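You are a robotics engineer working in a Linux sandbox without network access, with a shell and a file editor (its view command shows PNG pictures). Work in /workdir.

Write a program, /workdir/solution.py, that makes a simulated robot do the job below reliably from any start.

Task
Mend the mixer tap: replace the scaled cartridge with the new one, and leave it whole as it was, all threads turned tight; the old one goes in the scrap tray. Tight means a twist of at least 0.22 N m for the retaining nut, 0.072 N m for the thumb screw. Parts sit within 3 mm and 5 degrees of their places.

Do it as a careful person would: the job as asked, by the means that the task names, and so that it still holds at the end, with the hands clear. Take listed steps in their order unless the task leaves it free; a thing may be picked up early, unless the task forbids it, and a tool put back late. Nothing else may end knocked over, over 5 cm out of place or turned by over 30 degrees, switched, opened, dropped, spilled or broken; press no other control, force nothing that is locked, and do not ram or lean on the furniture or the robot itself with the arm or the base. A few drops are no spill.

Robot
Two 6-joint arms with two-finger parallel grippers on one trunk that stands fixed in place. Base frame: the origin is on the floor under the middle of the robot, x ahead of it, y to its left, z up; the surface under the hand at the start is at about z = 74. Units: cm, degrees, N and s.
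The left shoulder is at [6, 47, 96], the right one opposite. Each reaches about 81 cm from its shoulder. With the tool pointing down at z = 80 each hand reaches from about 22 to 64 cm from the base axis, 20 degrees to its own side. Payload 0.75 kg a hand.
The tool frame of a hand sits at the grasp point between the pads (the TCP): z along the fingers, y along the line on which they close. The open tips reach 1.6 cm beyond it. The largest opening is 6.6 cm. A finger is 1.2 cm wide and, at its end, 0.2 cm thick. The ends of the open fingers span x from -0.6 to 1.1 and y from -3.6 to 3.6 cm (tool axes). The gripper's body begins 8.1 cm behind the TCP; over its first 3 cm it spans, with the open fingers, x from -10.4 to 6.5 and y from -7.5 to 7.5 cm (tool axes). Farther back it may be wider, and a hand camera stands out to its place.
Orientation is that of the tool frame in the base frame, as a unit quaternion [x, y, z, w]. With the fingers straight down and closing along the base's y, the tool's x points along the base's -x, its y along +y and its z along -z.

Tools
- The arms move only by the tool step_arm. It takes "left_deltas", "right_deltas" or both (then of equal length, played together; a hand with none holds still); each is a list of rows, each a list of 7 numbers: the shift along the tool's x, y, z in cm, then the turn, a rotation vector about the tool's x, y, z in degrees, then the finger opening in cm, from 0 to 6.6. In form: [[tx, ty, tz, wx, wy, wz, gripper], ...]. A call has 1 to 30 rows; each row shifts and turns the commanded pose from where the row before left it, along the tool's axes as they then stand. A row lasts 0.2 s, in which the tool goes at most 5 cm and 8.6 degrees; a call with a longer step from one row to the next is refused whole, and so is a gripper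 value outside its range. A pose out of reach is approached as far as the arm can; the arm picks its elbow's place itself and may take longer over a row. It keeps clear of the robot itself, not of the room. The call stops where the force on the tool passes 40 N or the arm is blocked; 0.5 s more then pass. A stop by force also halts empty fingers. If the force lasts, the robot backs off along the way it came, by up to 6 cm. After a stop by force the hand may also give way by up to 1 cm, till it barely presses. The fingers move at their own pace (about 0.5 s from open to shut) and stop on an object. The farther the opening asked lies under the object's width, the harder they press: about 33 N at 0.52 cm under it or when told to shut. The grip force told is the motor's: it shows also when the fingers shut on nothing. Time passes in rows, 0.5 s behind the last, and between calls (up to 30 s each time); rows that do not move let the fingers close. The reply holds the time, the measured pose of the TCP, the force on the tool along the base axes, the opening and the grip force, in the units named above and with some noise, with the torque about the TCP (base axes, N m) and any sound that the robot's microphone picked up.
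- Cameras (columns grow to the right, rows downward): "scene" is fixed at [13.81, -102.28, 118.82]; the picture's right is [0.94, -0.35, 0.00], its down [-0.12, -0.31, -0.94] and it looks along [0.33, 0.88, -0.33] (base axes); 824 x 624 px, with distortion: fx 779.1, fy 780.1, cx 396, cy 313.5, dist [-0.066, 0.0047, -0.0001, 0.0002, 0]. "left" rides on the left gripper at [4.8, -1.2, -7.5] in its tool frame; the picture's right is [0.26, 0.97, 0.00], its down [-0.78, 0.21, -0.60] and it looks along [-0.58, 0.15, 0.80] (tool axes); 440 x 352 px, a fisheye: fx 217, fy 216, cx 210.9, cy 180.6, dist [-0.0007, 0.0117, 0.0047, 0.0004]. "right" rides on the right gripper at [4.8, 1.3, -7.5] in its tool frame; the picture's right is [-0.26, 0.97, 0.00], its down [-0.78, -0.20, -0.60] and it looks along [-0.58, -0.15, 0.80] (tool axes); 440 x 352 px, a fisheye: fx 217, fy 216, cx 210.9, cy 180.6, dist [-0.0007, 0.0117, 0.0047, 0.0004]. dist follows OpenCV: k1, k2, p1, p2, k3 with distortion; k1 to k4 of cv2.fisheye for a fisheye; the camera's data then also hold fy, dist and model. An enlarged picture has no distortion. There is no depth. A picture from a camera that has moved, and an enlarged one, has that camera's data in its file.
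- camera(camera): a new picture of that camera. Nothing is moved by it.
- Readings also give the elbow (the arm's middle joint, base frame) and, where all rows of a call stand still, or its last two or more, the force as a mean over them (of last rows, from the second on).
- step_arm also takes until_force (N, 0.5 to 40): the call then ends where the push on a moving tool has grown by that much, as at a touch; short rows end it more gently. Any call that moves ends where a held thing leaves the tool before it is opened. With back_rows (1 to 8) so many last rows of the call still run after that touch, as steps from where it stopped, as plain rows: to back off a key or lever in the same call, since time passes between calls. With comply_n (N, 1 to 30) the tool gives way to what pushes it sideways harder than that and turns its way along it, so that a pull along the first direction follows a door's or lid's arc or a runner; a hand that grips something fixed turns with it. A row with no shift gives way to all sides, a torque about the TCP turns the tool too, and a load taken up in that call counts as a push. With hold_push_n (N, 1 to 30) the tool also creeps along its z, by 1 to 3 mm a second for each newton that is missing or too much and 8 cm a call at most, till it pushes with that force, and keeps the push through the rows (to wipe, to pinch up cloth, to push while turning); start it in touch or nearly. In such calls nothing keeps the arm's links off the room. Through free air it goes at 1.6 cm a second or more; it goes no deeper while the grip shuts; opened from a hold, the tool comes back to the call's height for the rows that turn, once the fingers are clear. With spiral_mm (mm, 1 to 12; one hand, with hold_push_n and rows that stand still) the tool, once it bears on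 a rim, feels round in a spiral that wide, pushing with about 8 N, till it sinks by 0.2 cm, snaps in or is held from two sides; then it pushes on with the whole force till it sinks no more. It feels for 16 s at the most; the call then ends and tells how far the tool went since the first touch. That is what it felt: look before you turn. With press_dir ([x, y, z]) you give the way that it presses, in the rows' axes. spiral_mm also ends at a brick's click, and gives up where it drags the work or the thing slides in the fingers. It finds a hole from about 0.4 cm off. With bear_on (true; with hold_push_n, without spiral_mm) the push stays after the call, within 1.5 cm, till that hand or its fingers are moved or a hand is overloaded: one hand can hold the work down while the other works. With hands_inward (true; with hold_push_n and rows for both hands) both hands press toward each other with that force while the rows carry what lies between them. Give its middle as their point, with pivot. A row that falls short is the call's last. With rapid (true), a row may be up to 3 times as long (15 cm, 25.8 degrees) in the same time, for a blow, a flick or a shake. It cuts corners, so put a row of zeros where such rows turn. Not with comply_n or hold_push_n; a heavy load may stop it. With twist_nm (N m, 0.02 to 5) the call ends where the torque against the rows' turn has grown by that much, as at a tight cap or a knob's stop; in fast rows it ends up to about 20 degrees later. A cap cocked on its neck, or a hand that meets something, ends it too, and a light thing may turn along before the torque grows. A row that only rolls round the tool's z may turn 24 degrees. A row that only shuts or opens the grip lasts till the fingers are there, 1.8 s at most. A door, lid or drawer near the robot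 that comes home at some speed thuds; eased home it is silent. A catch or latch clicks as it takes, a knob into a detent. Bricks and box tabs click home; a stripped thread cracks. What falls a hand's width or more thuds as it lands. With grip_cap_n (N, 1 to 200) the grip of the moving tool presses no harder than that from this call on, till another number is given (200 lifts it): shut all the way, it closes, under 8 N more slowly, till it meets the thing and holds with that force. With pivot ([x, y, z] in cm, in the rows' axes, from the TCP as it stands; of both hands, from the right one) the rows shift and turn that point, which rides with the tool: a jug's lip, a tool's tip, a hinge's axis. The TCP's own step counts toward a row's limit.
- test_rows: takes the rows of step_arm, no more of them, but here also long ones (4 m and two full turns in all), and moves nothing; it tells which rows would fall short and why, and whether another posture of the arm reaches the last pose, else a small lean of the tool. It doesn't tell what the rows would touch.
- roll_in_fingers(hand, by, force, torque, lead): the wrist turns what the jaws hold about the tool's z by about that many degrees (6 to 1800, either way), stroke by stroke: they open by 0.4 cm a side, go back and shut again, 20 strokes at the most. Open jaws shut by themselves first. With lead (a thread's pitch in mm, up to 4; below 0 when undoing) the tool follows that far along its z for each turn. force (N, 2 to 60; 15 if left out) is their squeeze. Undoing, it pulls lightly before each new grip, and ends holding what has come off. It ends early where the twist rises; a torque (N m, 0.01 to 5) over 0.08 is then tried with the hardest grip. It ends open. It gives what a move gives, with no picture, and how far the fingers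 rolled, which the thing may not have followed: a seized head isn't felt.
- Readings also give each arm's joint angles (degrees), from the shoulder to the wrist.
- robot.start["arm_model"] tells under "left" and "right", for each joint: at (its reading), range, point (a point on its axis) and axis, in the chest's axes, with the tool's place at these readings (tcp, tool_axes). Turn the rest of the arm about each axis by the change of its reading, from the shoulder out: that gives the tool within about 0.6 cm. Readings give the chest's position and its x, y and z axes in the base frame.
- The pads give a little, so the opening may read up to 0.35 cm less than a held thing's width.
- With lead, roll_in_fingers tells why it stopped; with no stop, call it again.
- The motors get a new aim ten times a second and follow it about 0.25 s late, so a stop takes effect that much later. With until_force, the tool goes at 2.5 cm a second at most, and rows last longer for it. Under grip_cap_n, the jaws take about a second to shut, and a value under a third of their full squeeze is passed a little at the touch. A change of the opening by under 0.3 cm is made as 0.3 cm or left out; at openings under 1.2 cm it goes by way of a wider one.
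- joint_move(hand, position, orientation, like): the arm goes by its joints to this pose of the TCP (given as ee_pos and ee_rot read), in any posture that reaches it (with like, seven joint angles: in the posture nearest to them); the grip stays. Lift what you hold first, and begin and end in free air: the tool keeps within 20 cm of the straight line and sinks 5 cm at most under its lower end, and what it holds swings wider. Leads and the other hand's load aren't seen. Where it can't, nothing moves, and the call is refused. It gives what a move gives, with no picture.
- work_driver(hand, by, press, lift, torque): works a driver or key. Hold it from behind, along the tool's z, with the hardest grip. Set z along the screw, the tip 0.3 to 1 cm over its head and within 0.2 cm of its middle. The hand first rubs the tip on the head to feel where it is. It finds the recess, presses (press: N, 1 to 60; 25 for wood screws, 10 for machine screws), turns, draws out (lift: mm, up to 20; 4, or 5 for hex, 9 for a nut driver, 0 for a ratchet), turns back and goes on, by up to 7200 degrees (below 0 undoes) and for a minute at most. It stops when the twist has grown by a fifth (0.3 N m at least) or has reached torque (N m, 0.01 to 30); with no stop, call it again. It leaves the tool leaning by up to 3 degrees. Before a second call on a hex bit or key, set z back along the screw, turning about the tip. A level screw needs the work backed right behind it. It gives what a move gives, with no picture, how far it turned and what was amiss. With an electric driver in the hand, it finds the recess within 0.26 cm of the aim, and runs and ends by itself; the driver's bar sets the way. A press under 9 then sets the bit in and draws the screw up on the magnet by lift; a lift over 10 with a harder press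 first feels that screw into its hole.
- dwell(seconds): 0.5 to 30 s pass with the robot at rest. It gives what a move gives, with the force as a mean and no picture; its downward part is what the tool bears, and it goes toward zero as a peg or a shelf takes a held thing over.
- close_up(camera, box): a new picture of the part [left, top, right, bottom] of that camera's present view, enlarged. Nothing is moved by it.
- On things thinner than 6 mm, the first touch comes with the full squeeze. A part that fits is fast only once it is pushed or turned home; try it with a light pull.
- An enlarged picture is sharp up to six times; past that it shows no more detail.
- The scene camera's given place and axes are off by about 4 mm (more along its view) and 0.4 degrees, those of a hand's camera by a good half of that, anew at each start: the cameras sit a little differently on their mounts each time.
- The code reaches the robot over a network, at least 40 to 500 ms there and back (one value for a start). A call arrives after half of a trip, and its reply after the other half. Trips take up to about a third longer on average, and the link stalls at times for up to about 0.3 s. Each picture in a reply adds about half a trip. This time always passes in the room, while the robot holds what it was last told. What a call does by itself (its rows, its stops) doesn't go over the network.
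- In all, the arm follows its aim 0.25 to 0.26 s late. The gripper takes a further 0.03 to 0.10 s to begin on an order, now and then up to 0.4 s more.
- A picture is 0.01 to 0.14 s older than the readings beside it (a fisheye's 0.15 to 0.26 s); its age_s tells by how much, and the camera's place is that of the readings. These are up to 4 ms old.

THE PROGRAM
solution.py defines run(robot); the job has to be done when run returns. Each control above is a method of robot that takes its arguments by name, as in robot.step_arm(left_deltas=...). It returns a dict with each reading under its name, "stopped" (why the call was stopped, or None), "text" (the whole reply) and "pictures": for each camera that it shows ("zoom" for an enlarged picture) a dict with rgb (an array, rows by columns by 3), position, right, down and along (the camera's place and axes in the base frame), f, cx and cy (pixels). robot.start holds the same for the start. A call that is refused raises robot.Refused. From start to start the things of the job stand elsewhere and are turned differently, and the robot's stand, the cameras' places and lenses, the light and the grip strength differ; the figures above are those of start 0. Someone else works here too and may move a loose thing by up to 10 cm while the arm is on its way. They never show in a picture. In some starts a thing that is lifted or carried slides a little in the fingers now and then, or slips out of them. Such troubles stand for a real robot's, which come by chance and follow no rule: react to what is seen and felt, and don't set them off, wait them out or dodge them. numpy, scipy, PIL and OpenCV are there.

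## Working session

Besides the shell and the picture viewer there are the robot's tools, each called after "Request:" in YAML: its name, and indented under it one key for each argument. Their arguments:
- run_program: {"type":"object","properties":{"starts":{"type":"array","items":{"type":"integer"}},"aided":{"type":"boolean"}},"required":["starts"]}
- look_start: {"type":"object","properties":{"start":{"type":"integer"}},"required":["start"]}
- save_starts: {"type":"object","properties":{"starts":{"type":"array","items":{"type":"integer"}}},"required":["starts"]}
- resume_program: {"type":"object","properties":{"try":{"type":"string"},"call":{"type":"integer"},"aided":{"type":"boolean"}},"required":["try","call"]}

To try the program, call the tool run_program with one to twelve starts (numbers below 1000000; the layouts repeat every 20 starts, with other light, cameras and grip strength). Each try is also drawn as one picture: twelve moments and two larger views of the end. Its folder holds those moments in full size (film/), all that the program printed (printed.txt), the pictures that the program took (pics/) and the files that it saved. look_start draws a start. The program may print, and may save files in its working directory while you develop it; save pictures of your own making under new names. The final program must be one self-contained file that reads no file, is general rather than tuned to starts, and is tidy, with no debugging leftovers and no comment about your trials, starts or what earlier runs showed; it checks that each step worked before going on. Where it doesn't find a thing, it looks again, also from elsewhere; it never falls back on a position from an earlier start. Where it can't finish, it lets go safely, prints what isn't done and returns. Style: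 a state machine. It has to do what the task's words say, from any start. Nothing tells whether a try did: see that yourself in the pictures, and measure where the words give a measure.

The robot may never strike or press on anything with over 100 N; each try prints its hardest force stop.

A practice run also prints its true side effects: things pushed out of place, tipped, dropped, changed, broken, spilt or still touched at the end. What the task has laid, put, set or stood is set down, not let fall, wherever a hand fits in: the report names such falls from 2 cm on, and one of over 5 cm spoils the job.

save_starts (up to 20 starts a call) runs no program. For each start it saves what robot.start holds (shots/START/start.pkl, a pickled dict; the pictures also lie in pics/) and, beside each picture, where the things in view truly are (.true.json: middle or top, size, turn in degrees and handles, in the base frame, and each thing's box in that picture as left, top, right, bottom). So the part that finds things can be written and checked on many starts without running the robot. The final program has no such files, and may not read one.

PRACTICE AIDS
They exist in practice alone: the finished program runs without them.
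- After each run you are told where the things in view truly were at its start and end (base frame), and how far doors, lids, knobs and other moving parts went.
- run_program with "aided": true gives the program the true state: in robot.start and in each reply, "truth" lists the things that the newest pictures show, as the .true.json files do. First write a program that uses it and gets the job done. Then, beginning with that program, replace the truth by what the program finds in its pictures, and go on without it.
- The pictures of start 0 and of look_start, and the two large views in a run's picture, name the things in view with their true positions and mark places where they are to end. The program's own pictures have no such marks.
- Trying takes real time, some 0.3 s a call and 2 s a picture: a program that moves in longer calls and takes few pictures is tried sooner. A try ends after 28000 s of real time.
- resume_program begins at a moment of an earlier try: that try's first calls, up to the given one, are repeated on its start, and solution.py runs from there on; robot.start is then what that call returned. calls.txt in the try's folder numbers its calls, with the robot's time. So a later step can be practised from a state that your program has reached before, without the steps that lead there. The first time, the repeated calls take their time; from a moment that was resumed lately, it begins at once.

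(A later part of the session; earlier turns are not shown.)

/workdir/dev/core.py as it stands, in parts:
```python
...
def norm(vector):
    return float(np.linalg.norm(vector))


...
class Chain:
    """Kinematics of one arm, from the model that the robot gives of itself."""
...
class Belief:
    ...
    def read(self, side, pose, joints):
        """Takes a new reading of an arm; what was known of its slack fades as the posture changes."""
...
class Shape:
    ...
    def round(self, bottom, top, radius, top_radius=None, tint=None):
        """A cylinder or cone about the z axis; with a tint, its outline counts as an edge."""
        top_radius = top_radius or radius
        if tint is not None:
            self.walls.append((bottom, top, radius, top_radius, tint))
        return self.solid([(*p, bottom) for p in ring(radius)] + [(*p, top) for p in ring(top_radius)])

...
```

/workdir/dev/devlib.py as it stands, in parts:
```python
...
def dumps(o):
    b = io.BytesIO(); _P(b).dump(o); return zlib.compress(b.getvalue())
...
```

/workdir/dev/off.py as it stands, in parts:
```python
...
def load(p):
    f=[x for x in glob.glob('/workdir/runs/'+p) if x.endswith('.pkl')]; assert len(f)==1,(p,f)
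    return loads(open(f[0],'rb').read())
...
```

```bash
cd /workdir/dev; cat tail.py; cat build.py; cat ed.py; cat chk.py; ls; ls ../runs | tail -40; df -h /workdir | tail -1
```

```text
# ---- dev instrumentation
import traceback, functools, gc, resource
L = None; LIMIT = 2600
def say(*a): print(f'[{L.n} {L.t:.0f}s]', *a, *([time.strftime('%X')] if str(a[0]).startswith(('==', 'EXC')) else []), file=L.out, flush=True)
_fits = []
_Fit0 = Fit.__init__
def _Fit1(s, *a): _Fit0(s, *a); _fits.append(s)
Fit.__init__ = _Fit1
_fit0 = Sight.fit
def _fit1(s, arm, view, name, *a):
    _fits.clear(); r = _fit0(s, arm, view, name, *a)
    f = _fits[-1] if len(_fits) > 1 and _fits[-1].share > _fits[0].share + .03 else _fits[0]
    say('   fit', name, 'OK' if r else 'FAIL', 'n', f.count, 'share', *['%.2f' % g.share for g in _fits], 'sur %.1f' % f.surprise, f.twist)
    if not hasattr(view, 'tag'):
        view.tag = f'{L.n:03d}_{name}'; view.fits = {}
    if name not in view.fits or view.fits[name].share <= f.share: view.fits[name] = f
    cv2.imwrite(view.tag + '.jpg', overlay(view, view.fits.values(), 1), [1, 85])
    _fits.clear()
    return r
Sight.fit = _fit1
_pic0 = Arm.picture
def _pic1(s, *a):
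    gc.collect(); v = _pic0(s, *a)
    open(f'{L.n:03d}.pkl', 'wb').write(dumps(dict(view=v, belief=s.belief, width=s.width, side=s.side, things=set(J.cell.sight.things), truth=L.truth)))
    return v
Arm.picture = _pic1
def _view_get(s): return {k: v for k, v in s.__dict__.items() if k not in ('log', 'light', 'fits', 'tag', 'blurred')}
View.__getstate__ = _view_get
NAMES = dict(old='scaled cartridge', new='new cartridge', nut='retaining nut', dome='dome shroud', lever='mixer lever', screw='thumb screw', cover='screw cover')
def status(a):
    return f'p{a.pose[:3, 3]} F{a.force} Tz {a.torque[2]} q6 {a.joints[5]:.1f} w {a.width} {a.squeeze} {a.stopped or ""} ' + ' '.join(l for l in L.last['text'].split('\n') if 'heard' in l)
def trace(cls, name, after=None, before=False):
    f = getattr(cls, name)
    @functools.wraps(f)
    def g(s, *a, **k):
        short = [x.side if isinstance(x, Arm) else round(x, 2) if isinstance(x, float) else x for x in a if not isinstance(x, (np.ndarray, View, list))]
        if before: say(name, *short)
        r = f(s, *a, **k)
        if after: say(' ', name, *short, '->', *after(s, a, r))
        return r
    setattr(cls, name, g)
for n in ('approach', 'mount', 'set_down', 'unscrew', 'screw_in', 'tighten', 'hunt', 'find_tray', 'find_tap', 'calibrate'): trace(Cell, n, before=True)
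trace(Arm, 'settle', lambda s, a, r: [s.miss(a[0], a[1] if len(a) > 1 else 0)])
trace(Arm, 'creep', lambda s, a, r: [r, status(s)])
trace(Arm, 'press', lambda s, a, r: [status(s)])
trace(Arm, 'roll', lambda s, a, r: [status(s)])
trace(Cell, 'close_on', lambda s, a, r: [status(a[0])])
trace(Cell, 'lift', lambda s, a, r: [to_twist(s.belief.local[a[1]] @ DOWN)[:3], s.belief.local[a[1]][:3, 2]])
_look0 = Sight.look
def _look1(s, arm, *names, **k):
    r = _look0(s, arm, *names, **k); n = names[0]; t = L.fresh.get(NAMES.get(n))
    if t: P = s.belief.pose(n); say('   truth', n, t['centre'], t['foot_top_z'], 'yaw', t['yaw'], 'tilt', t['tilt'], '| belief', P[:3, 3], 'yaw %.0f tilt %.1f' % (heading(P), np.degrees(np.arccos(min(1, P[2, 2])))))
    return r
Sight.look = _look1
def drive(job, state):
    try:
        while state:
            say('== STATE', state.__name__, job.cell.stack, resource.getrusage(0).ru_maxrss // 1024, 'MB')
            open(f'state_{L.n:03d}_{state.__name__}.bin', 'wb').write(dumps((L.n, L.truth, job, state.__name__)))
            state = job.attempt(state)
            if L.t > LIMIT: print('dev time limit'); break
    except Exception as e:
        say('EXC', traceback.format_exc()); print('EXC at', L.n, repr(e))
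    print('end', L.n, job.cell.stack); say('== END')
_sb = Setback.__init__
def _sb1(s, *a): _sb(s, *a); say('!! SETBACK', *a, '| truth', {k: (t['centre'], t['yaw'], t['tilt']) for k, t in L.truth.items() if 'centre' in t and 'tilt' in t})
Setback.__init__ = _sb1
_send0 = Arm.send
def _send1(s, rows, **k):
    _send0(s, rows, **k)
    if 'heard' in L.last['text'] or s.stopped: say('  **', s.side, status(s))
    elif len(rows) == 3 and rows[0][5] and not np.any(rows[1]): say('  probe', status(s))
Arm.send = _send1
Job.PATIENCE = 4
def begin(robot):
    global L, J
    L = Link(robot); L.out = open('log.txt', 'w')
    if STATE:
        L.n, tr, J, name = loads(open(STATE, 'rb').read(), L); L.truth = {**tr, **L.truth}; return getattr(J, name)
    J = Job(L); return J.survey
def run(robot):
    state = begin(robot); drive(J, state)
import sys,glob,base64,os,re
# usage: build.py [tail.py [state.pkl]]
src=''.join(open(f).read() for f in sorted(glob.glob('/workdir/dev/src/*.py')))
open('/workdir/dev/core.py','w').write(src)
if len(sys.argv)>1:
    st=os.path.abspath(sys.argv[2]) if len(sys.argv)>2 else ''
    src+='\nSTATE='+repr(st)+'\n'+open('/workdir/dev/devlib.py').read()+'\n'+open(sys.argv[1]).read()
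open('/workdir/solution.py','w').write(src.rstrip('\n')+'\n')
compile(src,'solution.py','exec')
class F:
    def __init__(s,p): s.p='/workdir/dev/'+p; s.s=open(s.p).read()
    def __enter__(s): return s
    def __exit__(s,t,*a):
        if t is None: open(s.p,'w').write(s.s)
    def rep(s,a,b):
        assert s.s.count(a)==1,(a,s.s.count(a)); s.s=s.s.replace(a,b)
    def sub(s,a,b,new):
        i=s.s.index(a); j=s.s.index(b,i) if b else len(s.s); s.s=s.s[:i]+new+s.s[j:]
import ast,sys,builtins
src=open('/workdir/dev/core.py').read(); t=ast.parse(src)
defined=set(dir(builtins))
for n in ast.walk(t):
    if isinstance(n,(ast.FunctionDef,ast.ClassDef)): defined.add(n.name)
    elif isinstance(n,ast.arg): defined.add(n.arg)
    elif isinstance(n,ast.Name) and isinstance(n.ctx,ast.Store): defined.add(n.id)
    elif isinstance(n,ast.alias): defined.add((n.asname or n.name).split('.')[0])
    elif isinstance(n,ast.ExceptHandler) and n.name: defined.add(n.name)
used={n.id for n in ast.walk(t) if isinstance(n,ast.Name) and isinstance(n.ctx,ast.Load)}|{n.attr for n in ast.walk(t) if isinstance(n,ast.Attribute) and isinstance(n.ctx,ast.Load)}
for n in ast.walk(t):
    if isinstance(n,ast.Name) and isinstance(n.ctx,ast.Load) and n.id not in defined: print('undefined',n.id,n.lineno)
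    if isinstance(n,ast.FunctionDef) and n.name not in used and not n.name.startswith('__'): print('unused',n.name)
attrs={n.name for n in ast.walk(t) if isinstance(n,ast.FunctionDef)}|{n.attr for n in ast.walk(t) if isinstance(n,ast.Attribute) and isinstance(n.ctx,ast.Store)}|defined
for n in ast.walk(t):
    if isinstance(n,ast.Attribute) and isinstance(n.value,(ast.Name,ast.Attribute)) and (getattr(n.value,'id',None) or n.value.attr) in ('self','cell','arm','sight','belief','view','part','thread','fit','shape','chain') and n.attr not in attrs: print('attr?',n.attr,n.lineno)
print('long lines',[i+1 for i,l in enumerate(src.split('\n')) if len(l)>132])
ba1.py
ba2.py
ba3.py
ba4.py
ba5.py
ba6.py
base0.py
build.py
chk.py
core.py
devlib.py
e1.py
e10.py
e11.py
e2.py
e3.py
e4.py
e5.py
e6.py
e7.py
e8.py
e9.py
ed.py
exp1.py
id1.py
id2.py
id3.py
id3a.py
idx.py
kin0.py
lib0.py
mont.py
off.py
reg_search.py
src
src_v1
src_v2
src_v3
tail.py
vis0.py
012_start0
013_start0
014_start0
015_start0
016_start0
016_start4
017_start0
018_start0
019_start1
019_start10
019_start11
019_start13
019_start14
019_start2
019_start3
019_start5
019_start6
019_start7
019_start8
019_start9
020_start2
020_start20
020_start23
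020_start24
020_start25
020_start30
020_start32
020_start33
020_start34
020_start35
020_start36
020_start9
021_start2
021_start34
022_start2
023_start2
024_start2
024_start25
024_start34
024_start9
/dev/vda        252G  3.3G   78G   4% /
```

```bash
cd /workdir/runs; for d in 020_*; do echo "--- $d"; grep -E "== STATE|SETBACK|EXC" $d/log.txt | cut -c1-150 | tail -3; cat $d/printed.txt | tail -3 | cut -c1-200; done; cat /workdir/dev/devlib.py
```

```text
--- 020_start2
[162 381s] == STATE take_off ['old', 'nut', 'dome', 'lever', 'screw'] 11:39:48
[204 506s] !! SETBACK the right arm was stopped: stopped in row 14 (right hand): the held thing left the tool; the commanded pose is now the measured 
[204 506s] == STATE give_up ['old', 'nut', 'dome', 'lever', 'screw'] 11:42:34
take_off: the right arm was stopped: stopped in row 14 (right hand): the held thing left the tool; the commanded pose is now the measured one
Not done: the old cartridge is not in the scrap tray; not fitted: new, nut, dome, lever, screw, cover
end 213 ['old', 'nut', 'dome', 'lever', 'screw']
--- 020_start20
[90 185s] == STATE put_aside ['old', 'nut', 'dome', 'lever'] 10:46:38
[112 222s] == STATE resume ['old', 'nut', 'dome', 'lever'] 11:36:29
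[112 222s] == STATE take_off ['old', 'nut', 'dome', 'lever'] 11:36:29
--- 020_start23
[111 213s] == STATE resume ['old', 'nut', 'dome', 'lever'] 10:47:04
[111 213s] == STATE take_off ['old', 'nut', 'dome', 'lever'] 10:47:04
[124 235s] == STATE put_aside ['old', 'nut', 'dome'] 11:36:29
--- 020_start24
[38 85s] == STATE put_aside ['old', 'nut', 'dome', 'lever', 'screw'] 10:45:21
[52 106s] == STATE resume ['old', 'nut', 'dome', 'lever', 'screw'] 10:45:55
[52 106s] == STATE take_off ['old', 'nut', 'dome', 'lever', 'screw'] 10:45:55
--- 020_start25
[553 1367s] == STATE fetch ['new', 'nut', 'dome', 'lever'] 12:01:31
[572 1410s] == STATE fit ['new', 'nut', 'dome', 'lever'] 12:02:18
[594 1461s] == STATE fasten ['new', 'nut', 'dome', 'lever', 'screw'] 12:03:32
fetch: the lever is not where it was
dev time limit
end 671 ['new', 'nut', 'dome', 'lever', 'screw']
--- 020_start30
[96 184s] == STATE put_aside ['old', 'nut', 'dome', 'lever'] 10:46:02
[126 226s] == STATE resume ['old', 'nut', 'dome', 'lever'] 10:47:12
[126 226s] == STATE take_off ['old', 'nut', 'dome', 'lever'] 10:47:12
--- 020_start32
[49 103s] == STATE resume ['old', 'nut', 'dome', 'lever', 'screw'] 10:44:50
[49 103s] == STATE take_off ['old', 'nut', 'dome', 'lever', 'screw'] 10:44:50
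[88 179s] == STATE put_aside ['old', 'nut', 'dome', 'lever'] 10:46:40
--- 020_start33
[98 180s] == STATE put_aside ['old', 'nut', 'dome', 'lever'] 10:46:11
[126 218s] == STATE resume ['old', 'nut', 'dome', 'lever'] 10:47:11
[126 218s] == STATE take_off ['old', 'nut', 'dome', 'lever'] 10:47:11
--- 020_start34
[50 107s] == STATE take_off ['old', 'nut', 'dome', 'lever', 'screw'] 10:46:08
[82 171s] !! SETBACK the fingers shut to 0.0 cm, which is not the screw | truth {'mixer body': ([33.5, 2.2, 80.7], -136.0, 0), 'new cartridge': ([46.2
[82 171s] == STATE recover ['old', 'nut', 'dome', 'lever', 'screw'] 10:48:03
take_off: the fingers shut to 0.0 cm, which is not the screw
--- 020_start35
[36 86s] == STATE put_aside ['old', 'nut', 'dome', 'lever', 'screw'] 10:45:22
[50 107s] == STATE resume ['old', 'nut', 'dome', 'lever', 'screw'] 10:45:59
[50 107s] == STATE take_off ['old', 'nut', 'dome', 'lever', 'screw'] 10:45:59
--- 020_start36
[49 111s] == STATE resume ['old', 'nut', 'dome', 'lever', 'screw'] 10:45:00
[49 111s] == STATE take_off ['old', 'nut', 'dome', 'lever', 'screw'] 10:45:00
[95 201s] == STATE put_aside ['old', 'nut', 'dome', 'lever'] 10:47:01
--- 020_start9
[87 177s] == STATE put_aside ['old', 'nut', 'dome', 'lever'] 10:46:33
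[114 218s] == STATE resume ['old', 'nut', 'dome', 'lever'] 11:36:29
[114 218s] == STATE take_off ['old', 'nut', 'dome', 'lever'] 11:36:29
import pickle, base64, zlib, io, sys, time, copy
np.set_printoptions(precision=2, suppress=True, linewidth=200)
class Link:
    """counts calls and logs them"""
    def __init__(s, robot, n=0):
        s.robot, s.n, s.start, s.Refused, s.t = robot, n, robot.start, robot.Refused, 0
        s.truth = {}; s.last = {}; s.logf = open('calls_log.txt', 'w'); s.pic=None
        s.note(robot.start)
    def note(s, r):
        s.fresh = {t['name']: t for t in r.get('truth', []) or []}; s.truth.update(s.fresh)
        s.last.update({k: v for k, v in r.items() if k != 'pictures'})
        s.t = r.get('time_s', s.t)
        if r.get('pictures'): s.pic=list(r['pictures'].values())[0]
    def __getattr__(s, name):
        if name.startswith('__'): raise AttributeError(name)
        def f(**k):
            s.n += 1
            r = getattr(s.robot, name)(**k); s.note(r)
            kk = {a: (len(b), np.round(np.sum(b, 0)[:6], 2).tolist(), b[-1][6]) if a.endswith('deltas') else b for a, b in k.items()}
            h = 'left' if 'left_deltas' in k or k.get('hand') == 'left' else 'right'
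            extra = [l for l in r['text'].split('\n') if not l.startswith(('left_', 'right_', 'time_s', 'chest', 'right j', 'left j', 'truth'))] if name not in ('camera', 'close_up') else ''
            print(s.n, s.t, name, kk, '->', *[r.get(h + x) for x in ('_ee_pos', '_force', '_ft_torque', '_width', '_grasp_force') if h + x in r], extra or '', file=s.logf, flush=True)
            return r
        return f
class _P(pickle.Pickler):
    def persistent_id(s, o):
        if isinstance(o, Link): return 'link'
        if isinstance(o, type) and globals().get(o.__name__) is o: return 'cls:' + o.__name__
def dumps(o):
    b = io.BytesIO(); _P(b).dump(o); return zlib.compress(b.getvalue())
def loads(b, link=None):
    class U(pickle.Unpickler):
        def persistent_load(s, i): return link if i == 'link' else globals()[i[4:]]
    return U(io.BytesIO(zlib.decompress(b))).load()
def _view_get(s): return {k: v for k, v in s.__dict__.items() if k not in ('log', 'light', 'blurred')}
def _view_set(s, d): s.__dict__.update(d); s.light = s.rgb.astype(np.float32) + 12; s.blurred = {}
View.__getstate__, View.__setstate__ = _view_get, _view_set
def overlay(view, fits, k=2):
    im = cv2.resize(view.rgb[:, :, ::-1], None, fx=k, fy=k, interpolation=cv2.INTER_CUBIC)
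    def dot(u, c, r=14):
        if np.abs(u).max() < 3000: cv2.circle(im, tuple(((u + .5) * k * 16 - 8).astype(int).tolist()), r, c, -1, cv2.LINE_AA, 4)
    for f in fits:
        if not f.count: continue
        at = f.trace()[0]
        for i, u in enumerate(at): dot(u, (0, 255, 0) if len(f.good) == len(at) and f.good[i] else (255, 0, 255) if len(f.good) == len(at) else (255, 255, 0), 14)
    return im
```

```bash
cd /workdir/runs; grep -v "   fit \|   truth" 020_start25/log.txt | tail -120 | cut -c1-200
```

```text
[426 1072s]   probe p[42.08 -9.14 88.65] F[ 9.8 10.3  0.3] Tz 0.22 q6 66.6 w 4.64 33.4  
[427 1074s]   probe p[42.06 -9.15 88.66] F[ 1.8  1.7 -3.9] Tz 0.22 q6 68.5 w 4.64 33.0  
[428 1077s]   probe p[41.98 -9.12 88.7 ] F[ 2.1  1.7 -2.7] Tz 0.2 q6 71.1 w 4.64 32.6  
[429 1079s]   probe p[41.9  -9.06 88.71] F[ 5.5  5.8 -1.3] Tz 0.05 q6 74.8 w 4.58 31.1  
[430 1081s]   probe p[41.91 -9.06 88.72] F[5.  4.8 0.5] Tz 0.28 q6 76.0 w 4.58 31.3  
[431 1083s]   probe p[41.94 -9.07 88.72] F[5.6 4.9 0.5] Tz 0.34 q6 78.2 w 4.58 30.9  
[432 1085s]   probe p[41.92 -9.07 88.73] F[9.1 9.7 0.5] Tz 0.4 q6 80.2 w 4.58 31.2  
[433 1088s]   probe p[41.88 -9.05 88.74] F[2.4 3.9 0.6] Tz 0.43 q6 82.6 w 4.58 31.1  
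[434 1090s]   probe p[41.84 -9.02 88.76] F[-1.8 -1.8 -5.1] Tz 0.48 q6 84.9 w 4.58 31.1  
[438 1097s] == STATE resume ['new', 'nut'] 11:55:13
[438 1097s] == STATE fetch ['new', 'nut'] 11:55:13
[438 1097s] approach right dome -90
[444 1116s]   settle 1.6 0.07 -> [-0.03 -0.02  0.1   0.24  0.17 -0.13]
[445 1118s]   close_on right dome -> p[ 33.68 -55.17  76.18] F[ 0.3 -0.1  6.1] Tz -0.05 q6 76.0 w 5.09 32.3  
[448 1124s]   creep 0.5 15 -> True p[ 33.62 -55.24  76.79] F[ 3.9 -1.6 -3.7] Tz -0.03 q6 75.3 w 5.09 32.6  
[450 1127s]   lift right dome 1.2 -> [0.   0.   1.79] [ 0.01 -0.   -1.  ]
[450 1127s] == STATE fit ['new', 'nut'] 11:55:51
[450 1127s] mount right dome tap 12.4 -84.34 0.15
[458 1149s]   settle 1.6 0.12 4 -> [ 0.08  0.07  0.08  0.22 -0.   -0.14]
[468 1170s]   settle 1.79 0.04 -> [ 0.06 -0.08 -0.27 -0.48  0.25  0.35]
[476 1187s]   creep -1.37 5 1.79 -> True p[42.09 -9.14 89.02] F[-4.8 -5.9 -0.6] Tz 0.0 q6 132.3 w 5.09 33.2  
[484 1202s]   creep -1.16 5 -> False p[42.08 -9.05 88.3 ] F[-7.3 -7.4  5. ] Tz 0.02 q6 132.3 w 5.09 33.6  
[484 1202s] == STATE fasten ['new', 'nut', 'dome'] 11:57:50
[488 1211s]   settle 1.6 0.08 -> [ 0.01 -0.05 -0.14 -0.28 -0.22 -0.22]
[492 1219s]   creep -1.6 4 1.6 -> False p[42.06 -9.39 90.8 ] F[4.  4.3 6.8] Tz 0.01 q6 132.5 w 3.1 0.8  
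[493 1223s]   press 12 -> p[42.03 -9.58 91.  ] F[ 1.8  2.  -1. ] Tz 0.0 q6 132.5 w 3.1 0.0  
[494 1227s]   ** right p[42.15 -9.55 90.82] F[ 7.8  7.2 -0.9] Tz 0.0 q6 132.4 w 3.1 0.0  heard: snap
[494 1227s]   press 20 -> p[42.15 -9.55 90.82] F[ 7.8  7.2 -0.9] Tz 0.0 q6 132.4 w 3.1 0.0  heard: snap
[497 1231s] == STATE resume ['new', 'nut', 'dome'] 11:58:30
[497 1231s] == STATE fetch ['new', 'nut', 'dome'] 11:58:30
[497 1231s] approach right lever -88.94
[499 1239s] !! SETBACK the lever is not where it was | truth {'mixer body': ([42.7, -7.4, 80.7], -175.0, 0), 'new cartridge': ([42.9, -9.3, 87.7], -175.0, 0), 'mixer lever': ([36.6, -55.6, 75.9], -158
[499 1239s] == STATE recover ['new', 'nut', 'dome'] 11:58:39
[504 1251s]   creep 0.6 10 -> True p[ 42.26 -49.74  80.23] F[ 4.6 -0.3 -4.2] Tz 0.05 q6 84.1 w 6.59 0.1  
[506 1256s] == STATE resume ['new', 'nut', 'dome'] 11:58:54
[506 1256s] == STATE retrieve ['new', 'nut', 'dome'] 11:58:54
[507 1258s] find_tray
[507 1258s] hunt right tray 22 98
[510 1264s] == STATE resume ['new', 'nut', 'dome'] 11:59:13
[510 1264s] == STATE fetch ['new', 'nut', 'dome'] 11:59:14
[510 1264s] approach right lever -65.25
[514 1285s]   settle 1.6 0.07 -> [ 0.01 -0.02  0.01  0.48  0.31 -0.72]
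[515 1288s]   close_on right lever -> p[ 37.39 -58.92  76.39] F[-0.2  0.3  3.3] Tz 0.03 q6 49.9 w 4.0 32.8  
[518 1294s]   creep 0.5 15 -> True p[ 37.29 -59.01  76.85] F[ 4.1 -1.5 -7.6] Tz -0.02 q6 50.0 w 4.0 32.7  
[520 1296s]   lift right lever 1.2 -> [0.03 0.03 2.02] [-0.01 -0.02 -1.  ]
[520 1296s] == STATE fit ['new', 'nut', 'dome'] 11:59:44
[520 1296s] mount right lever tap 15.2 -84.21 0.0
[535 1333s]   settle 2.13 0.04 -> [ 0.02 -0.04  0.29  0.26 -0.17  0.45]
[539 1341s]   creep -0.81 5 2.13 -> True p[42.11 -8.96 92.34] F[-9.1 -7.9 -2.5] Tz -0.01 q6 133.4 w 4.0 33.7  
[549 1360s]   creep -1.23 5 -> False p[42.09 -8.98 91.25] F[-10.6 -10.3  -1.1] Tz 0.0 q6 133.2 w 4.0 32.6  
[549 1360s] == STATE fasten ['new', 'nut', 'dome', 'lever'] 12:01:20
[553 1367s] == STATE resume ['new', 'nut', 'dome', 'lever'] 12:01:31
[553 1367s] == STATE fetch ['new', 'nut', 'dome', 'lever'] 12:01:31
[553 1367s] approach right screw -90
[565 1397s]   settle 1.6 0.07 -> [-0.04  0.12 -0.08 -0.24 -0.13 -0.12]
[566 1399s]   close_on right screw -> p[ 48.06 -42.66  77.68] F[-0.6 -0.4 -0.2] Tz -0.04 q6 97.8 w 1.41 33.2  
[570 1407s]   creep 0.5 15 -> True p[ 47.97 -42.67  78.17] F[ 5.8 -0.1 -5.3] Tz -0.01 q6 97.9 w 1.38 32.4  
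[572 1410s]   lift right screw 1.8 -> [0.03 0.01 1.95] [-0.  0. -1.]
[572 1410s] == STATE fit ['new', 'nut', 'dome', 'lever'] 12:02:18
[572 1410s] mount right screw tap 17.5 46.51 0.35
[584 1441s]   settle 2.92 0.04 -> [-0.02  0.05 -0.04 -0.14  0.01  0.18]
[594 1461s]   creep -1.09 5 2.92 -> False p[42.08 -9.04 93.78] F[-11.7 -12.6   2.2] Tz 0.0 q6 1.7 w 1.38 32.6  
[594 1461s] == STATE fasten ['new', 'nut', 'dome', 'lever', 'screw'] 12:03:32
[594 1461s] screw_in right screw
[596 1466s]   roll 160.31 -> p[42.06 -9.06 93.69] F[-7.4 -8.4  6.7] Tz 0.02 q6 161.5 w 1.41 32.9  
[598 1473s]   roll -323.99 -> p[42.42 -8.68 93.51] F[2.2 2.6 2. ] Tz 0.03 q6 -161.4 w 3.01 0.0  
[600 1477s]   settle 1.6 0.07 3 -> [-0.06 -0.05  0.05 -0.16  0.33 -0.36]
[601 1479s]   close_on right screw 16 -> p[41.95 -9.13 93.64] F[ 2.1  2.2 -0.9] Tz 0.02 q6 -161.2 w 1.47 13.8  
[603 1486s]   roll 323.19 -> p[42.02 -9.11 93.64] F[ 4.9  4.9 -0.5] Tz 0.04 q6 161.4 w 1.47 13.9  
[605 1492s]   roll -323.75 -> p[41.95 -9.24 93.55] F[6.  6.2 0.7] Tz 0.01 q6 -161.3 w 3.07 0.0  
[607 1496s]   settle 1.6 0.07 3 -> [-0.07  0.02  0.06 -0.09  0.11 -0.22]
[608 1498s]   close_on right screw 16 -> p[41.99 -9.09 93.59] F[-5.8 -6.7  0.2] Tz 0.0 q6 -161.3 w 1.44 16.7  
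[610 1505s]   roll 323.25 -> p[42.05 -9.08 93.47] F[-3.6 -3.5  5.1] Tz 0.01 q6 161.6 w 1.44 17.1  
[612 1511s]   roll -324.15 -> p[42.13 -9.01 93.16] F[4.7 4.9 1.1] Tz 0.02 q6 -161.9 w 3.04 0.2  
[614 1515s]   settle 1.6 0.07 3 -> [ 0.04  0.07 -0.13 -0.35 -0.21 -0.11]
[615 1518s]   close_on right screw 16 -> p[42.19 -8.99 93.91] F[ 9.4 10.3 -0.5] Tz 0.01 q6 -161.9 w 1.47 15.7  
[617 1525s]   roll 323.87 -> p[42.07 -8.95 93.87] F[-3.3 -2.9 -4. ] Tz 0.0 q6 161.4 w 1.47 16.5  
[619 1531s]   roll -323.93 -> p[42.14 -8.87 94.13] F[6.9 9.9 1.8] Tz -0.01 q6 -161.6 w 3.07 0.0  
[622 1537s]   settle 1.6 0.07 3 -> [ 0.09  0.    0.04  0.17 -0.31 -0.7 ]
[623 1540s]   close_on right screw 16 -> p[42.13 -9.02 93.48] F[ 7.4  6.6 -0.2] Tz 0.01 q6 -162.6 w 1.47 15.8  
[625 1547s]   roll 324.63 -> p[42.09 -9.   93.42] F[7.8 7.6 1.4] Tz 0.02 q6 161.5 w 1.47 15.7  
[627 1554s]   roll -323.99 -> p[41.99 -9.06 93.37] F[6.6 6.9 1.8] Tz 0.0 q6 -161.4 w 3.04 0.0  
[627 1554s]   settle 1.6 0.07 3 -> [-0.05 -0.01  0.05  0.34 -0.13  0.  ]
[628 1556s]   close_on right screw 16 -> p[42.03 -9.08 93.31] F[0.9 0.4 0.2] Tz -0.03 q6 -161.7 w 1.47 15.8  
[630 1560s]   ** right p[42.02 -9.07 93.31] F[3.  4.  1.5] Tz 0.02 q6 -153.6 w 1.47 15.9 stopped in row 2 (right hand): the torque grew by the amount asked; the commanded pose is now the measured one 
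[630 1560s]   roll 323.72 -> p[42.02 -9.07 93.31] F[3.  4.  1.5] Tz 0.02 q6 -153.6 w 1.47 15.9 stopped in row 2 (right hand): the torque grew by the amount asked; the commanded pose is now the measure
[630 1560s] tighten right screw
[632 1563s]   roll 1.31 -> p[41.95 -9.13 93.27] F[-3.  -2.7 -0.6] Tz 0.02 q6 -154.0 w 3.04 0.0  
[635 1569s]   settle 1.6 0.07 3 -> [-0.14  0.07  0.36  0.2  -0.56  0.11]
[636 1572s]   close_on right screw 200 -> p[41.89 -9.13 93.02] F[ 3.5  3.6 -0.7] Tz 0.0 q6 -153.5 w 1.41 33.5  
[637 1574s]   probe p[41.88 -9.13 93.02] F[5.3 6.2 0. ] Tz 0.02 q6 -150.1 w 1.41 33.2  
[638 1576s]   probe p[41.87 -9.12 93.02] F[ 4.5  4.7 -0.8] Tz 0.06 q6 -145.9 w 1.41 33.4  
[639 1578s]   probe p[41.86 -9.11 93.02] F[-1.2 -0.6 -2.7] Tz 0.1 q6 -142.1 w 1.41 33.7  
[640 1580s]   probe p[41.85 -9.1  93.02] F[ 5.9  6.1 -0.3] Tz 0.1 q6 -138.4 w 1.41 33.4  
[641 1582s]   probe p[41.83 -9.1  93.02] F[5.2 5.3 0.9] Tz 0.13 q6 -134.1 w 1.41 33.2  
[642 1584s]   probe p[41.82 -9.09 93.01] F[ 4.1  5.3 -0.2] Tz 0.12 q6 -130.3 w 1.41 32.7  
[643 1586s]   probe p[41.79 -9.07 93.01] F[4.6 4.6 0.7] Tz 0.13 q6 -126.4 w 1.41 32.6  
[644 1589s]   probe p[41.76 -9.07 93.02] F[ 5.1  4.9 -0.2] Tz 0.13 q6 -122.4 w 1.41 33.1  
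[645 1591s]   probe p[41.72 -9.04 93.02] F[4.8 4.4 0.5] Tz 0.11 q6 -118.2 w 1.41 33.1  
[646 1593s]   probe p[41.65 -8.99 93.01] F[-2.8 -1.7 -3.7] Tz 0.09 q6 -114.4 w 1.41 33.3  
[647 1595s]   probe p[41.62 -8.95 93.02] F[ 0.2  0.7 -1.6] Tz 0.14 q6 -110.4 w 1.41 33.6  
[648 1597s]   probe p[41.6  -8.9  93.03] F[-1.  -0.1 -4.2] Tz 0.13 q6 -106.4 w 1.41 32.8  
[649 1599s]   probe p[41.58 -8.86 93.03] F[ 0.1  0.7 -2.7] Tz 0.17 q6 -102.5 w 1.41 33.1  
[650 1602s]   probe p[41.58 -8.82 93.04] F[ 2.5  5.1 -1.5] Tz 0.17 q6 -98.6 w 1.41 33.4  
[650 1602s] strip test
[651 1604s]   probe p[41.56 -8.77 93.03] F[4.4 6.2 1.2] Tz 0.15 q6 -94.5 w 1.41 32.7  
[652 1606s]   probe p[41.56 -8.72 93.04] F[6.6 9.2 0.6] Tz 0.15 q6 -90.8 w 1.41 33.1  
[653 1608s]   probe p[41.56 -8.66 93.03] F[ 7.6  9.1 -0.8] Tz 0.22 q6 -86.9 w 1.41 33.1  
[654 1610s]   probe p[41.84 -8.95 93.06] F[ 9.1 10.9 -0.7] Tz 0.12 q6 -82.6 w 1.41 33.2  
[655 1612s]   probe p[41.91 -9.03 93.06] F[ 2.8  1.8 -2.7] Tz 0.15 q6 -78.4 w 1.41 33.0  
[656 1614s]   probe p[42.02 -9.1  93.09] F[ 2.9  1.4 -2.2] Tz 0.14 q6 -74.8 w 1.41 32.4  
[657 1617s]   probe p[42.12 -9.17 93.08] F[ 3.9  2.3 -2. ] Tz 0.13 q6 -70.7 w 1.41 32.9  
[658 1619s]   probe p[42.16 -9.17 93.09] F[9.1 7.9 0.6] Tz 0.2 q6 -67.1 w 1.41 33.4  
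[659 1621s]   probe p[42.18 -9.17 93.12] F[8.8 7.7 1. ] Tz 0.18 q6 -63.2 w 1.41 32.8  
[660 1623s]   probe p[42.26 -9.2  93.13] F[9.2 8.4 0. ] Tz 0.26 q6 -59.2 w 1.38 33.0  
[661 1625s]   probe p[42.3  -9.24 93.14] F[7.8 5.4 0. ] Tz 0.15 q6 -54.9 w 1.41 33.4  
[662 1627s]   probe p[42.33 -9.25 93.14] F[7.9 6.9 0. ] Tz 0.15 q6 -50.4 w 1.41 33.3  
[663 1630s]   probe p[42.37 -9.29 93.14] F[ 9.6  6.3 -0.2] Tz 0.15 q6 -46.8 w 1.41 33.3  
[664 1632s]   probe p[42.44 -9.36 93.13] F[10.5  8.2 -0.4] Tz 0.16 q6 -42.9 w 1.41 33.1  
[671 1642s] == END 12:08:20
```

```bash
cd /workdir; cat > /tmp/a.py <<'E'
import json,glob,pickle,numpy as np
t=json.load(open(sorted(glob.glob('shots/0/pics/*right*.true.json'))[0]))
print(json.dumps(t)[:2500])
E
python3 /tmp/a.py; cd dev; cat off.py | head -40; ls ../runs/020_start25 | head -30; ls ../runs/020_start25/state*
```

```text
{"time_s": 0.0, "things": [{"name": "mixer body", "centre": [39.0, -11.0, 80.7], "size": [16.0, 18.9, 13.4], "yaw": -146.0, "tilt": 0, "foot_top_z": [74.0, 87.4], "box": [197, 27, 343, 143]}, {"name": "new cartridge", "centre": [55.6, -55.8, 77.7], "size": [4.0, 3.5, 6.6], "yaw": -88.0, "tilt": 0, "foot_top_z": [74.4, 81.0]}, {"name": "mixer lever", "centre": [38.2, -9.8, 90.7], "size": [4.1, 10.8, 2.9], "yaw": -146.0, "tilt": 0, "foot_top_z": [89.2, 92.1], "box": [266, 61, 358, 135]}, {"name": "dome shroud", "centre": [40.1, -12.6, 87.8], "size": [5.2, 5.2, 2.7], "yaw": -146.0, "tilt": 0, "foot_top_z": [86.4, 89.1], "box": [259, 87, 302, 130]}, {"name": "screw cover", "centre": [40.1, -12.6, 92.2], "size": [2.4, 2.4, 1.4], "yaw": -146.0, "tilt": 0, "foot_top_z": [91.5, 92.9], "box": [284, 111, 305, 120]}, {"name": "scrap", "top": [42.9, 16.4, 74.4], "size": [14.4, 11.4], "yaw": -79.0}, {"name": "scrap tray", "centre":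 [42.9, 16.4, 75.5], "size": [15.0, 12.0, 3.0], "yaw": -79.0, "tilt": 0, "foot_top_z": [74.0, 77.0], "box": [340, 43, 419, 134]}, {"name": "brown parts tray", "centre": [47.2, -48.1, 74.8], "size": [26.0, 26.0, 1.6], "yaw": -88.0, "tilt": 0, "foot_top_z": [74.0, 75.6], "box": [31, 79, 173, 204]}]}
import glob,os
STATE=''
exec(open('/workdir/dev/core.py').read()); exec(open('/workdir/dev/devlib.py').read())
def load(p):
    f=[x for x in glob.glob('/workdir/runs/'+p) if x.endswith('.pkl')]; assert len(f)==1,(p,f)
    return loads(open(f[0],'rb').read())
def grid(ims,cols,out='/tmp/m.jpg',size=None):
    if size: ims=[cv2.resize(i,(size,int(size*i.shape[0]/i.shape[1])),interpolation=cv2.INTER_AREA) for i in ims]
    h=max(i.shape[0] for i in ims); w=max(i.shape[1] for i in ims); rows=-(-len(ims)//cols)
    M=np.zeros((rows*h,cols*w,3),np.uint8)
    for k,i in enumerate(ims): M[k//cols*h:k//cols*h+i.shape[0],k%cols*w:k%cols*w+i.shape[1]]=i
    cv2.imwrite(out,M)
def rect(view,pose,z,half,n=560,c=(0,0),step=.5):
    """top view of plane z of a frame (pose in camera frame)"""
    u=(np.arange(n)+.5)/n*2*half-half; X,Y=np.meshgrid(u+c[0],-u+c[1]); P=np.stack([X,Y,X*0+z],-1)
    im=np.ascontiguousarray(view.sample(view.project(apply(pose,P)),view.rgb)[:,:,::-1])
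    im=(255*(im/255)**.7).astype(np.uint8)
    for g in np.arange(-12,12,step):
        for h in np.arange(-12,12,step):
            a,b=(g-c[0]+half)/2/half*n,(half-h+c[1])/2/half*n
            if 0<a<n and 0<b<n: cv2.circle(im,(int(a),int(b)),2 if g==0 or h==0 else 1,(0,255,0) if g%1==0 and h%1==0 else (255,0,255),-1)
    return im
def adjust(make,p0,items,free,iters=6,show=True,extra=None):
    """items: (view, pose in cam, cov, blockers)"""
    p=dict(p0); poses=[it[1] for it in items]; fits=[]
    for it in range(iters):
        n=len(free); H=np.diag([1/.15**2]*n); g=-H@np.array([p[k]-p0[k] for k in free]); fits=[]
        for v,M,C,bl in items:
            f=Fit(v,make(**p),M,C,bl); fits.append(f)
            if f.share<.3: continue
            pose=M@from_twist(f.twist); eye=invert(pose)[:3,3]; rows=make(**p).edges(eye); at,normal,tint,motion=f.trace()
            allp=v.project(apply(pose,rows[:,:3])); idx=np.array([np.argmin(np.abs(allp-a).sum(1)) for a in at])
            steps=np.arange(-3,3.1,.25); look=v.edginess(at[:,None]+normal[:,None]*steps[:,None],normal,tint,1.0,True)
            k=look.argmax(1); r=steps[k]; w=np.tanh(np.maximum(look.max(1),0)/.03)*(k>0)*(k<len(steps)-1)/(1+r**2)*min(1,100/len(at))
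            J=[]
            for key in free:
                r2=make(**{**p,key:p[key]+1e-4}).edges(eye)
                J.append(((v.project(apply(pose,r2[idx,:3]))-at)*normal).sum(1)/1e-4 if len(r2)==len(rows) else 0*r)
            J=np.array(J).T; A=np.einsum('ni,nij->nj',normal,motion); S=np.linalg.inv(f.prior)
            Haa=A.T*w@A+S; Hap=A.T*w@J; ga=A.T@(w*r)-S@f.twist
000_tray.jpg
003.pkl
003_plate.jpg
005.pkl
005_tap.jpg
006.pkl
006_cover.jpg
008.pkl
008_tap.jpg
009.pkl
009_cover.jpg
012.pkl
012_tap.jpg
013.pkl
013_cover.jpg
015.pkl
015_tap.jpg
016.pkl
016_cover.jpg
018.pkl
018_scrap.jpg
021.pkl
021_tray.jpg
022.pkl
022_holder.jpg
024.pkl
024_tap.jpg
025.pkl
025_cover.jpg
036.pkl
../runs/020_start25/state_000_survey.bin
../runs/020_start25/state_003_calibrate.bin
../runs/020_start25/state_016_survey_trays.bin
../runs/020_start25/state_022_resume.bin
../runs/020_start25/state_022_take_off.bin
../runs/020_start25/state_036_put_aside.bin
../runs/020_start25/state_051_resume.bin
../runs/020_start25/state_051_take_off.bin
../runs/020_start25/state_103_put_aside.bin
../runs/020_start25/state_125_resume.bin
../runs/020_start25/state_125_take_off.bin
../runs/020_start25/state_138_put_aside.bin
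../runs/020_start25/state_152_resume.bin
../runs/020_start25/state_152_take_off.bin
../runs/020_start25/state_169_put_aside.bin
../runs/020_start25/state_183_resume.bin
../runs/020_start25/state_183_take_off.bin
../runs/020_start25/state_213_put_aside.bin
../runs/020_start25/state_228_resume.bin
../runs/020_start25/state_228_take_off.bin
../runs/020_start25/state_241_hand_over.bin
../runs/020_start25/state_253_take_over.bin
../runs/020_start25/state_272_scrap.bin
../runs/020_start25/state_288_fetch.bin
../runs/020_start25/state_298_fit.bin
../runs/020_start25/state_330_fasten.bin
../runs/020_start25/state_334_fetch.bin
../runs/020_start25/state_334_resume.bin
../runs/020_start25/state_344_fit.bin
../runs/020_start25/state_370_fasten.bin
../runs/020_start25/state_438_fetch.bin
../runs/020_start25/state_438_resume.bin
../runs/020_start25/state_450_fit.bin
../runs/020_start25/state_484_fasten.bin
../runs/020_start25/state_497_fetch.bin
../runs/020_start25/state_497_resume.bin
../runs/020_start25/state_499_recover.bin
../runs/020_start25/state_506_resume.bin
../runs/020_start25/state_506_retrieve.bin
../runs/020_start25/state_510_fetch.bin
../runs/020_start25/state_510_resume.bin
../runs/020_start25/state_520_fit.bin
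../runs/020_start25/state_549_fasten.bin
../runs/020_start25/state_553_fetch.bin
../runs/020_start25/state_553_resume.bin
../runs/020_start25/state_572_fit.bin
../runs/020_start25/state_594_fasten.bin
```

```bash
cd /workdir/dev; cat > /tmp/a.py <<'E'
exec(open('/workdir/dev/off.py').read())
import json
for s in range(20):
    st=pickle.load(open(f'/workdir/shots/{s}/start.pkl','rb'))
    T={}
    for f in glob.glob(f'/workdir/shots/{s}/pics/*.true.json'):
        for t in json.load(open(f))['things']: T[t['name']]=t
    c=Chain(st,'right'); cl=Chain(st,'left')
    ax=np.array(T['screw cover']['centre']); out=[]
    for z in (93.35,91.2,88.4):
        w=np.r_[ax[:2],z+norm(c.wrist)]; out.append(norm(w-c.shoulder))
    w=np.r_[ax[:2],93.35+norm(c.wrist)]
    tr=T['brown parts tray']['centre']; sc=T['scrap tray']['centre']
    print(s,ax[:2],'yaw',T['screw cover']['yaw'],'need',np.round(out,1),'left %.1f'%norm(w-cl.shoulder),'L %.2f'%(c.reach+.3),'tray',tr[:2],T['brown parts tray']['yaw'],'new',T.get('new cartridge',{}).get('centre'),'scrap',sc[:2])
E
python3 /tmp/a.py
```

```text
0 [ 40.1 -12.6] yaw -146.0 need [51.4 50.8 50. ] left 70.8 L 60.59 tray [47.2, -48.1] -88.0 new [55.6, -55.8, 77.7] scrap [42.9, 16.4]Traceback (most recent call last):
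  File "/tmp/a.py", line 13, in <module>
    tr=T['brown parts tray']['centre']; sc=T['scrap tray']['centre']
       ~^^^^^^^^^^^^^^^^^^^^
KeyError: 'brown parts tray'
```

```bash
cd /workdir/dev; sed -i "s/^    tr=T.*/    tr=sc=None/; s/,'tray',tr.*/)/" /tmp/a.py; python3 /tmp/a.py
```

```text
0 [ 40.1 -12.6] yaw -146.0 need [51.4 50.8 50. ] left 70.8 L 60.59
1 [ 41.9 -14.3] yaw -102.0 need [51.6 50.9 50.1] left 73.1 L 60.58
2 [39.6  0. ] yaw -95.0 need [60.3 59.7 59.1] left 60.3 L 60.59
3 [ 42.3 -14.4] yaw -159.0 need [51.8 51.1 50.3] left 73.4 L 60.59
4 [ 39.4 -14. ] yaw -132.0 need [50.  49.3 48.5] left 71.7 L 60.59
5 [42.9 -9.4] yaw -175.0 need [55.4 54.8 54.1] left 69.6 L 60.58
6 [ 38.7 -10.9] yaw -142.0 need [51.7 51.  50.3] left 68.7 L 60.58
7 [44.9 -9.7] yaw -153.0 need [56.6 56.  55.3] left 70.9 L 60.59
8 [39.4 -7.9] yaw -124.0 need [54.2 53.6 52.9] left 66.5 L 60.59
9 [ 38.  -13.7] yaw -160.0 need [49.3 48.6 47.8] left 70.8 L 60.58
10 [36.8 -5.1] yaw -118.0 need [54.8 54.2 53.5] left 63.0 L 60.59
11 [ 40.2 -19.7] yaw -88.0 need [47.1 46.3 45.5] left 76.9 L 60.59
12 [ 35.3 -17.2] yaw -158.0 need [45.2 44.5 43.6] left 72.7 L 60.59
13 [38.2 -1.8] yaw -161.0 need [58.1 57.5 56.9] left 61.0 L 60.58
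14 [34.8  0.8] yaw -136.0 need [58.4 57.8 57.1] left 57.1 L 60.59
15 [ 34.7 -18.2] yaw -102.0 need [44.2 43.4 42.5] left 73.3 L 60.58
16 [ 38.1 -13.1] yaw -140.0 need [49.8 49.1 48.3] left 70.3 L 60.58
17 [ 40.6 -14.1] yaw -115.0 need [50.8 50.1 49.3] left 72.3 L 60.58
18 [ 40.9 -15. ] yaw -110.0 need [50.4 49.7 48.9] left 73.2 L 60.59
19 [ 42.2 -10.5] yaw -157.0 need [54.2 53.6 52.9] left 70.1 L 60.59
```

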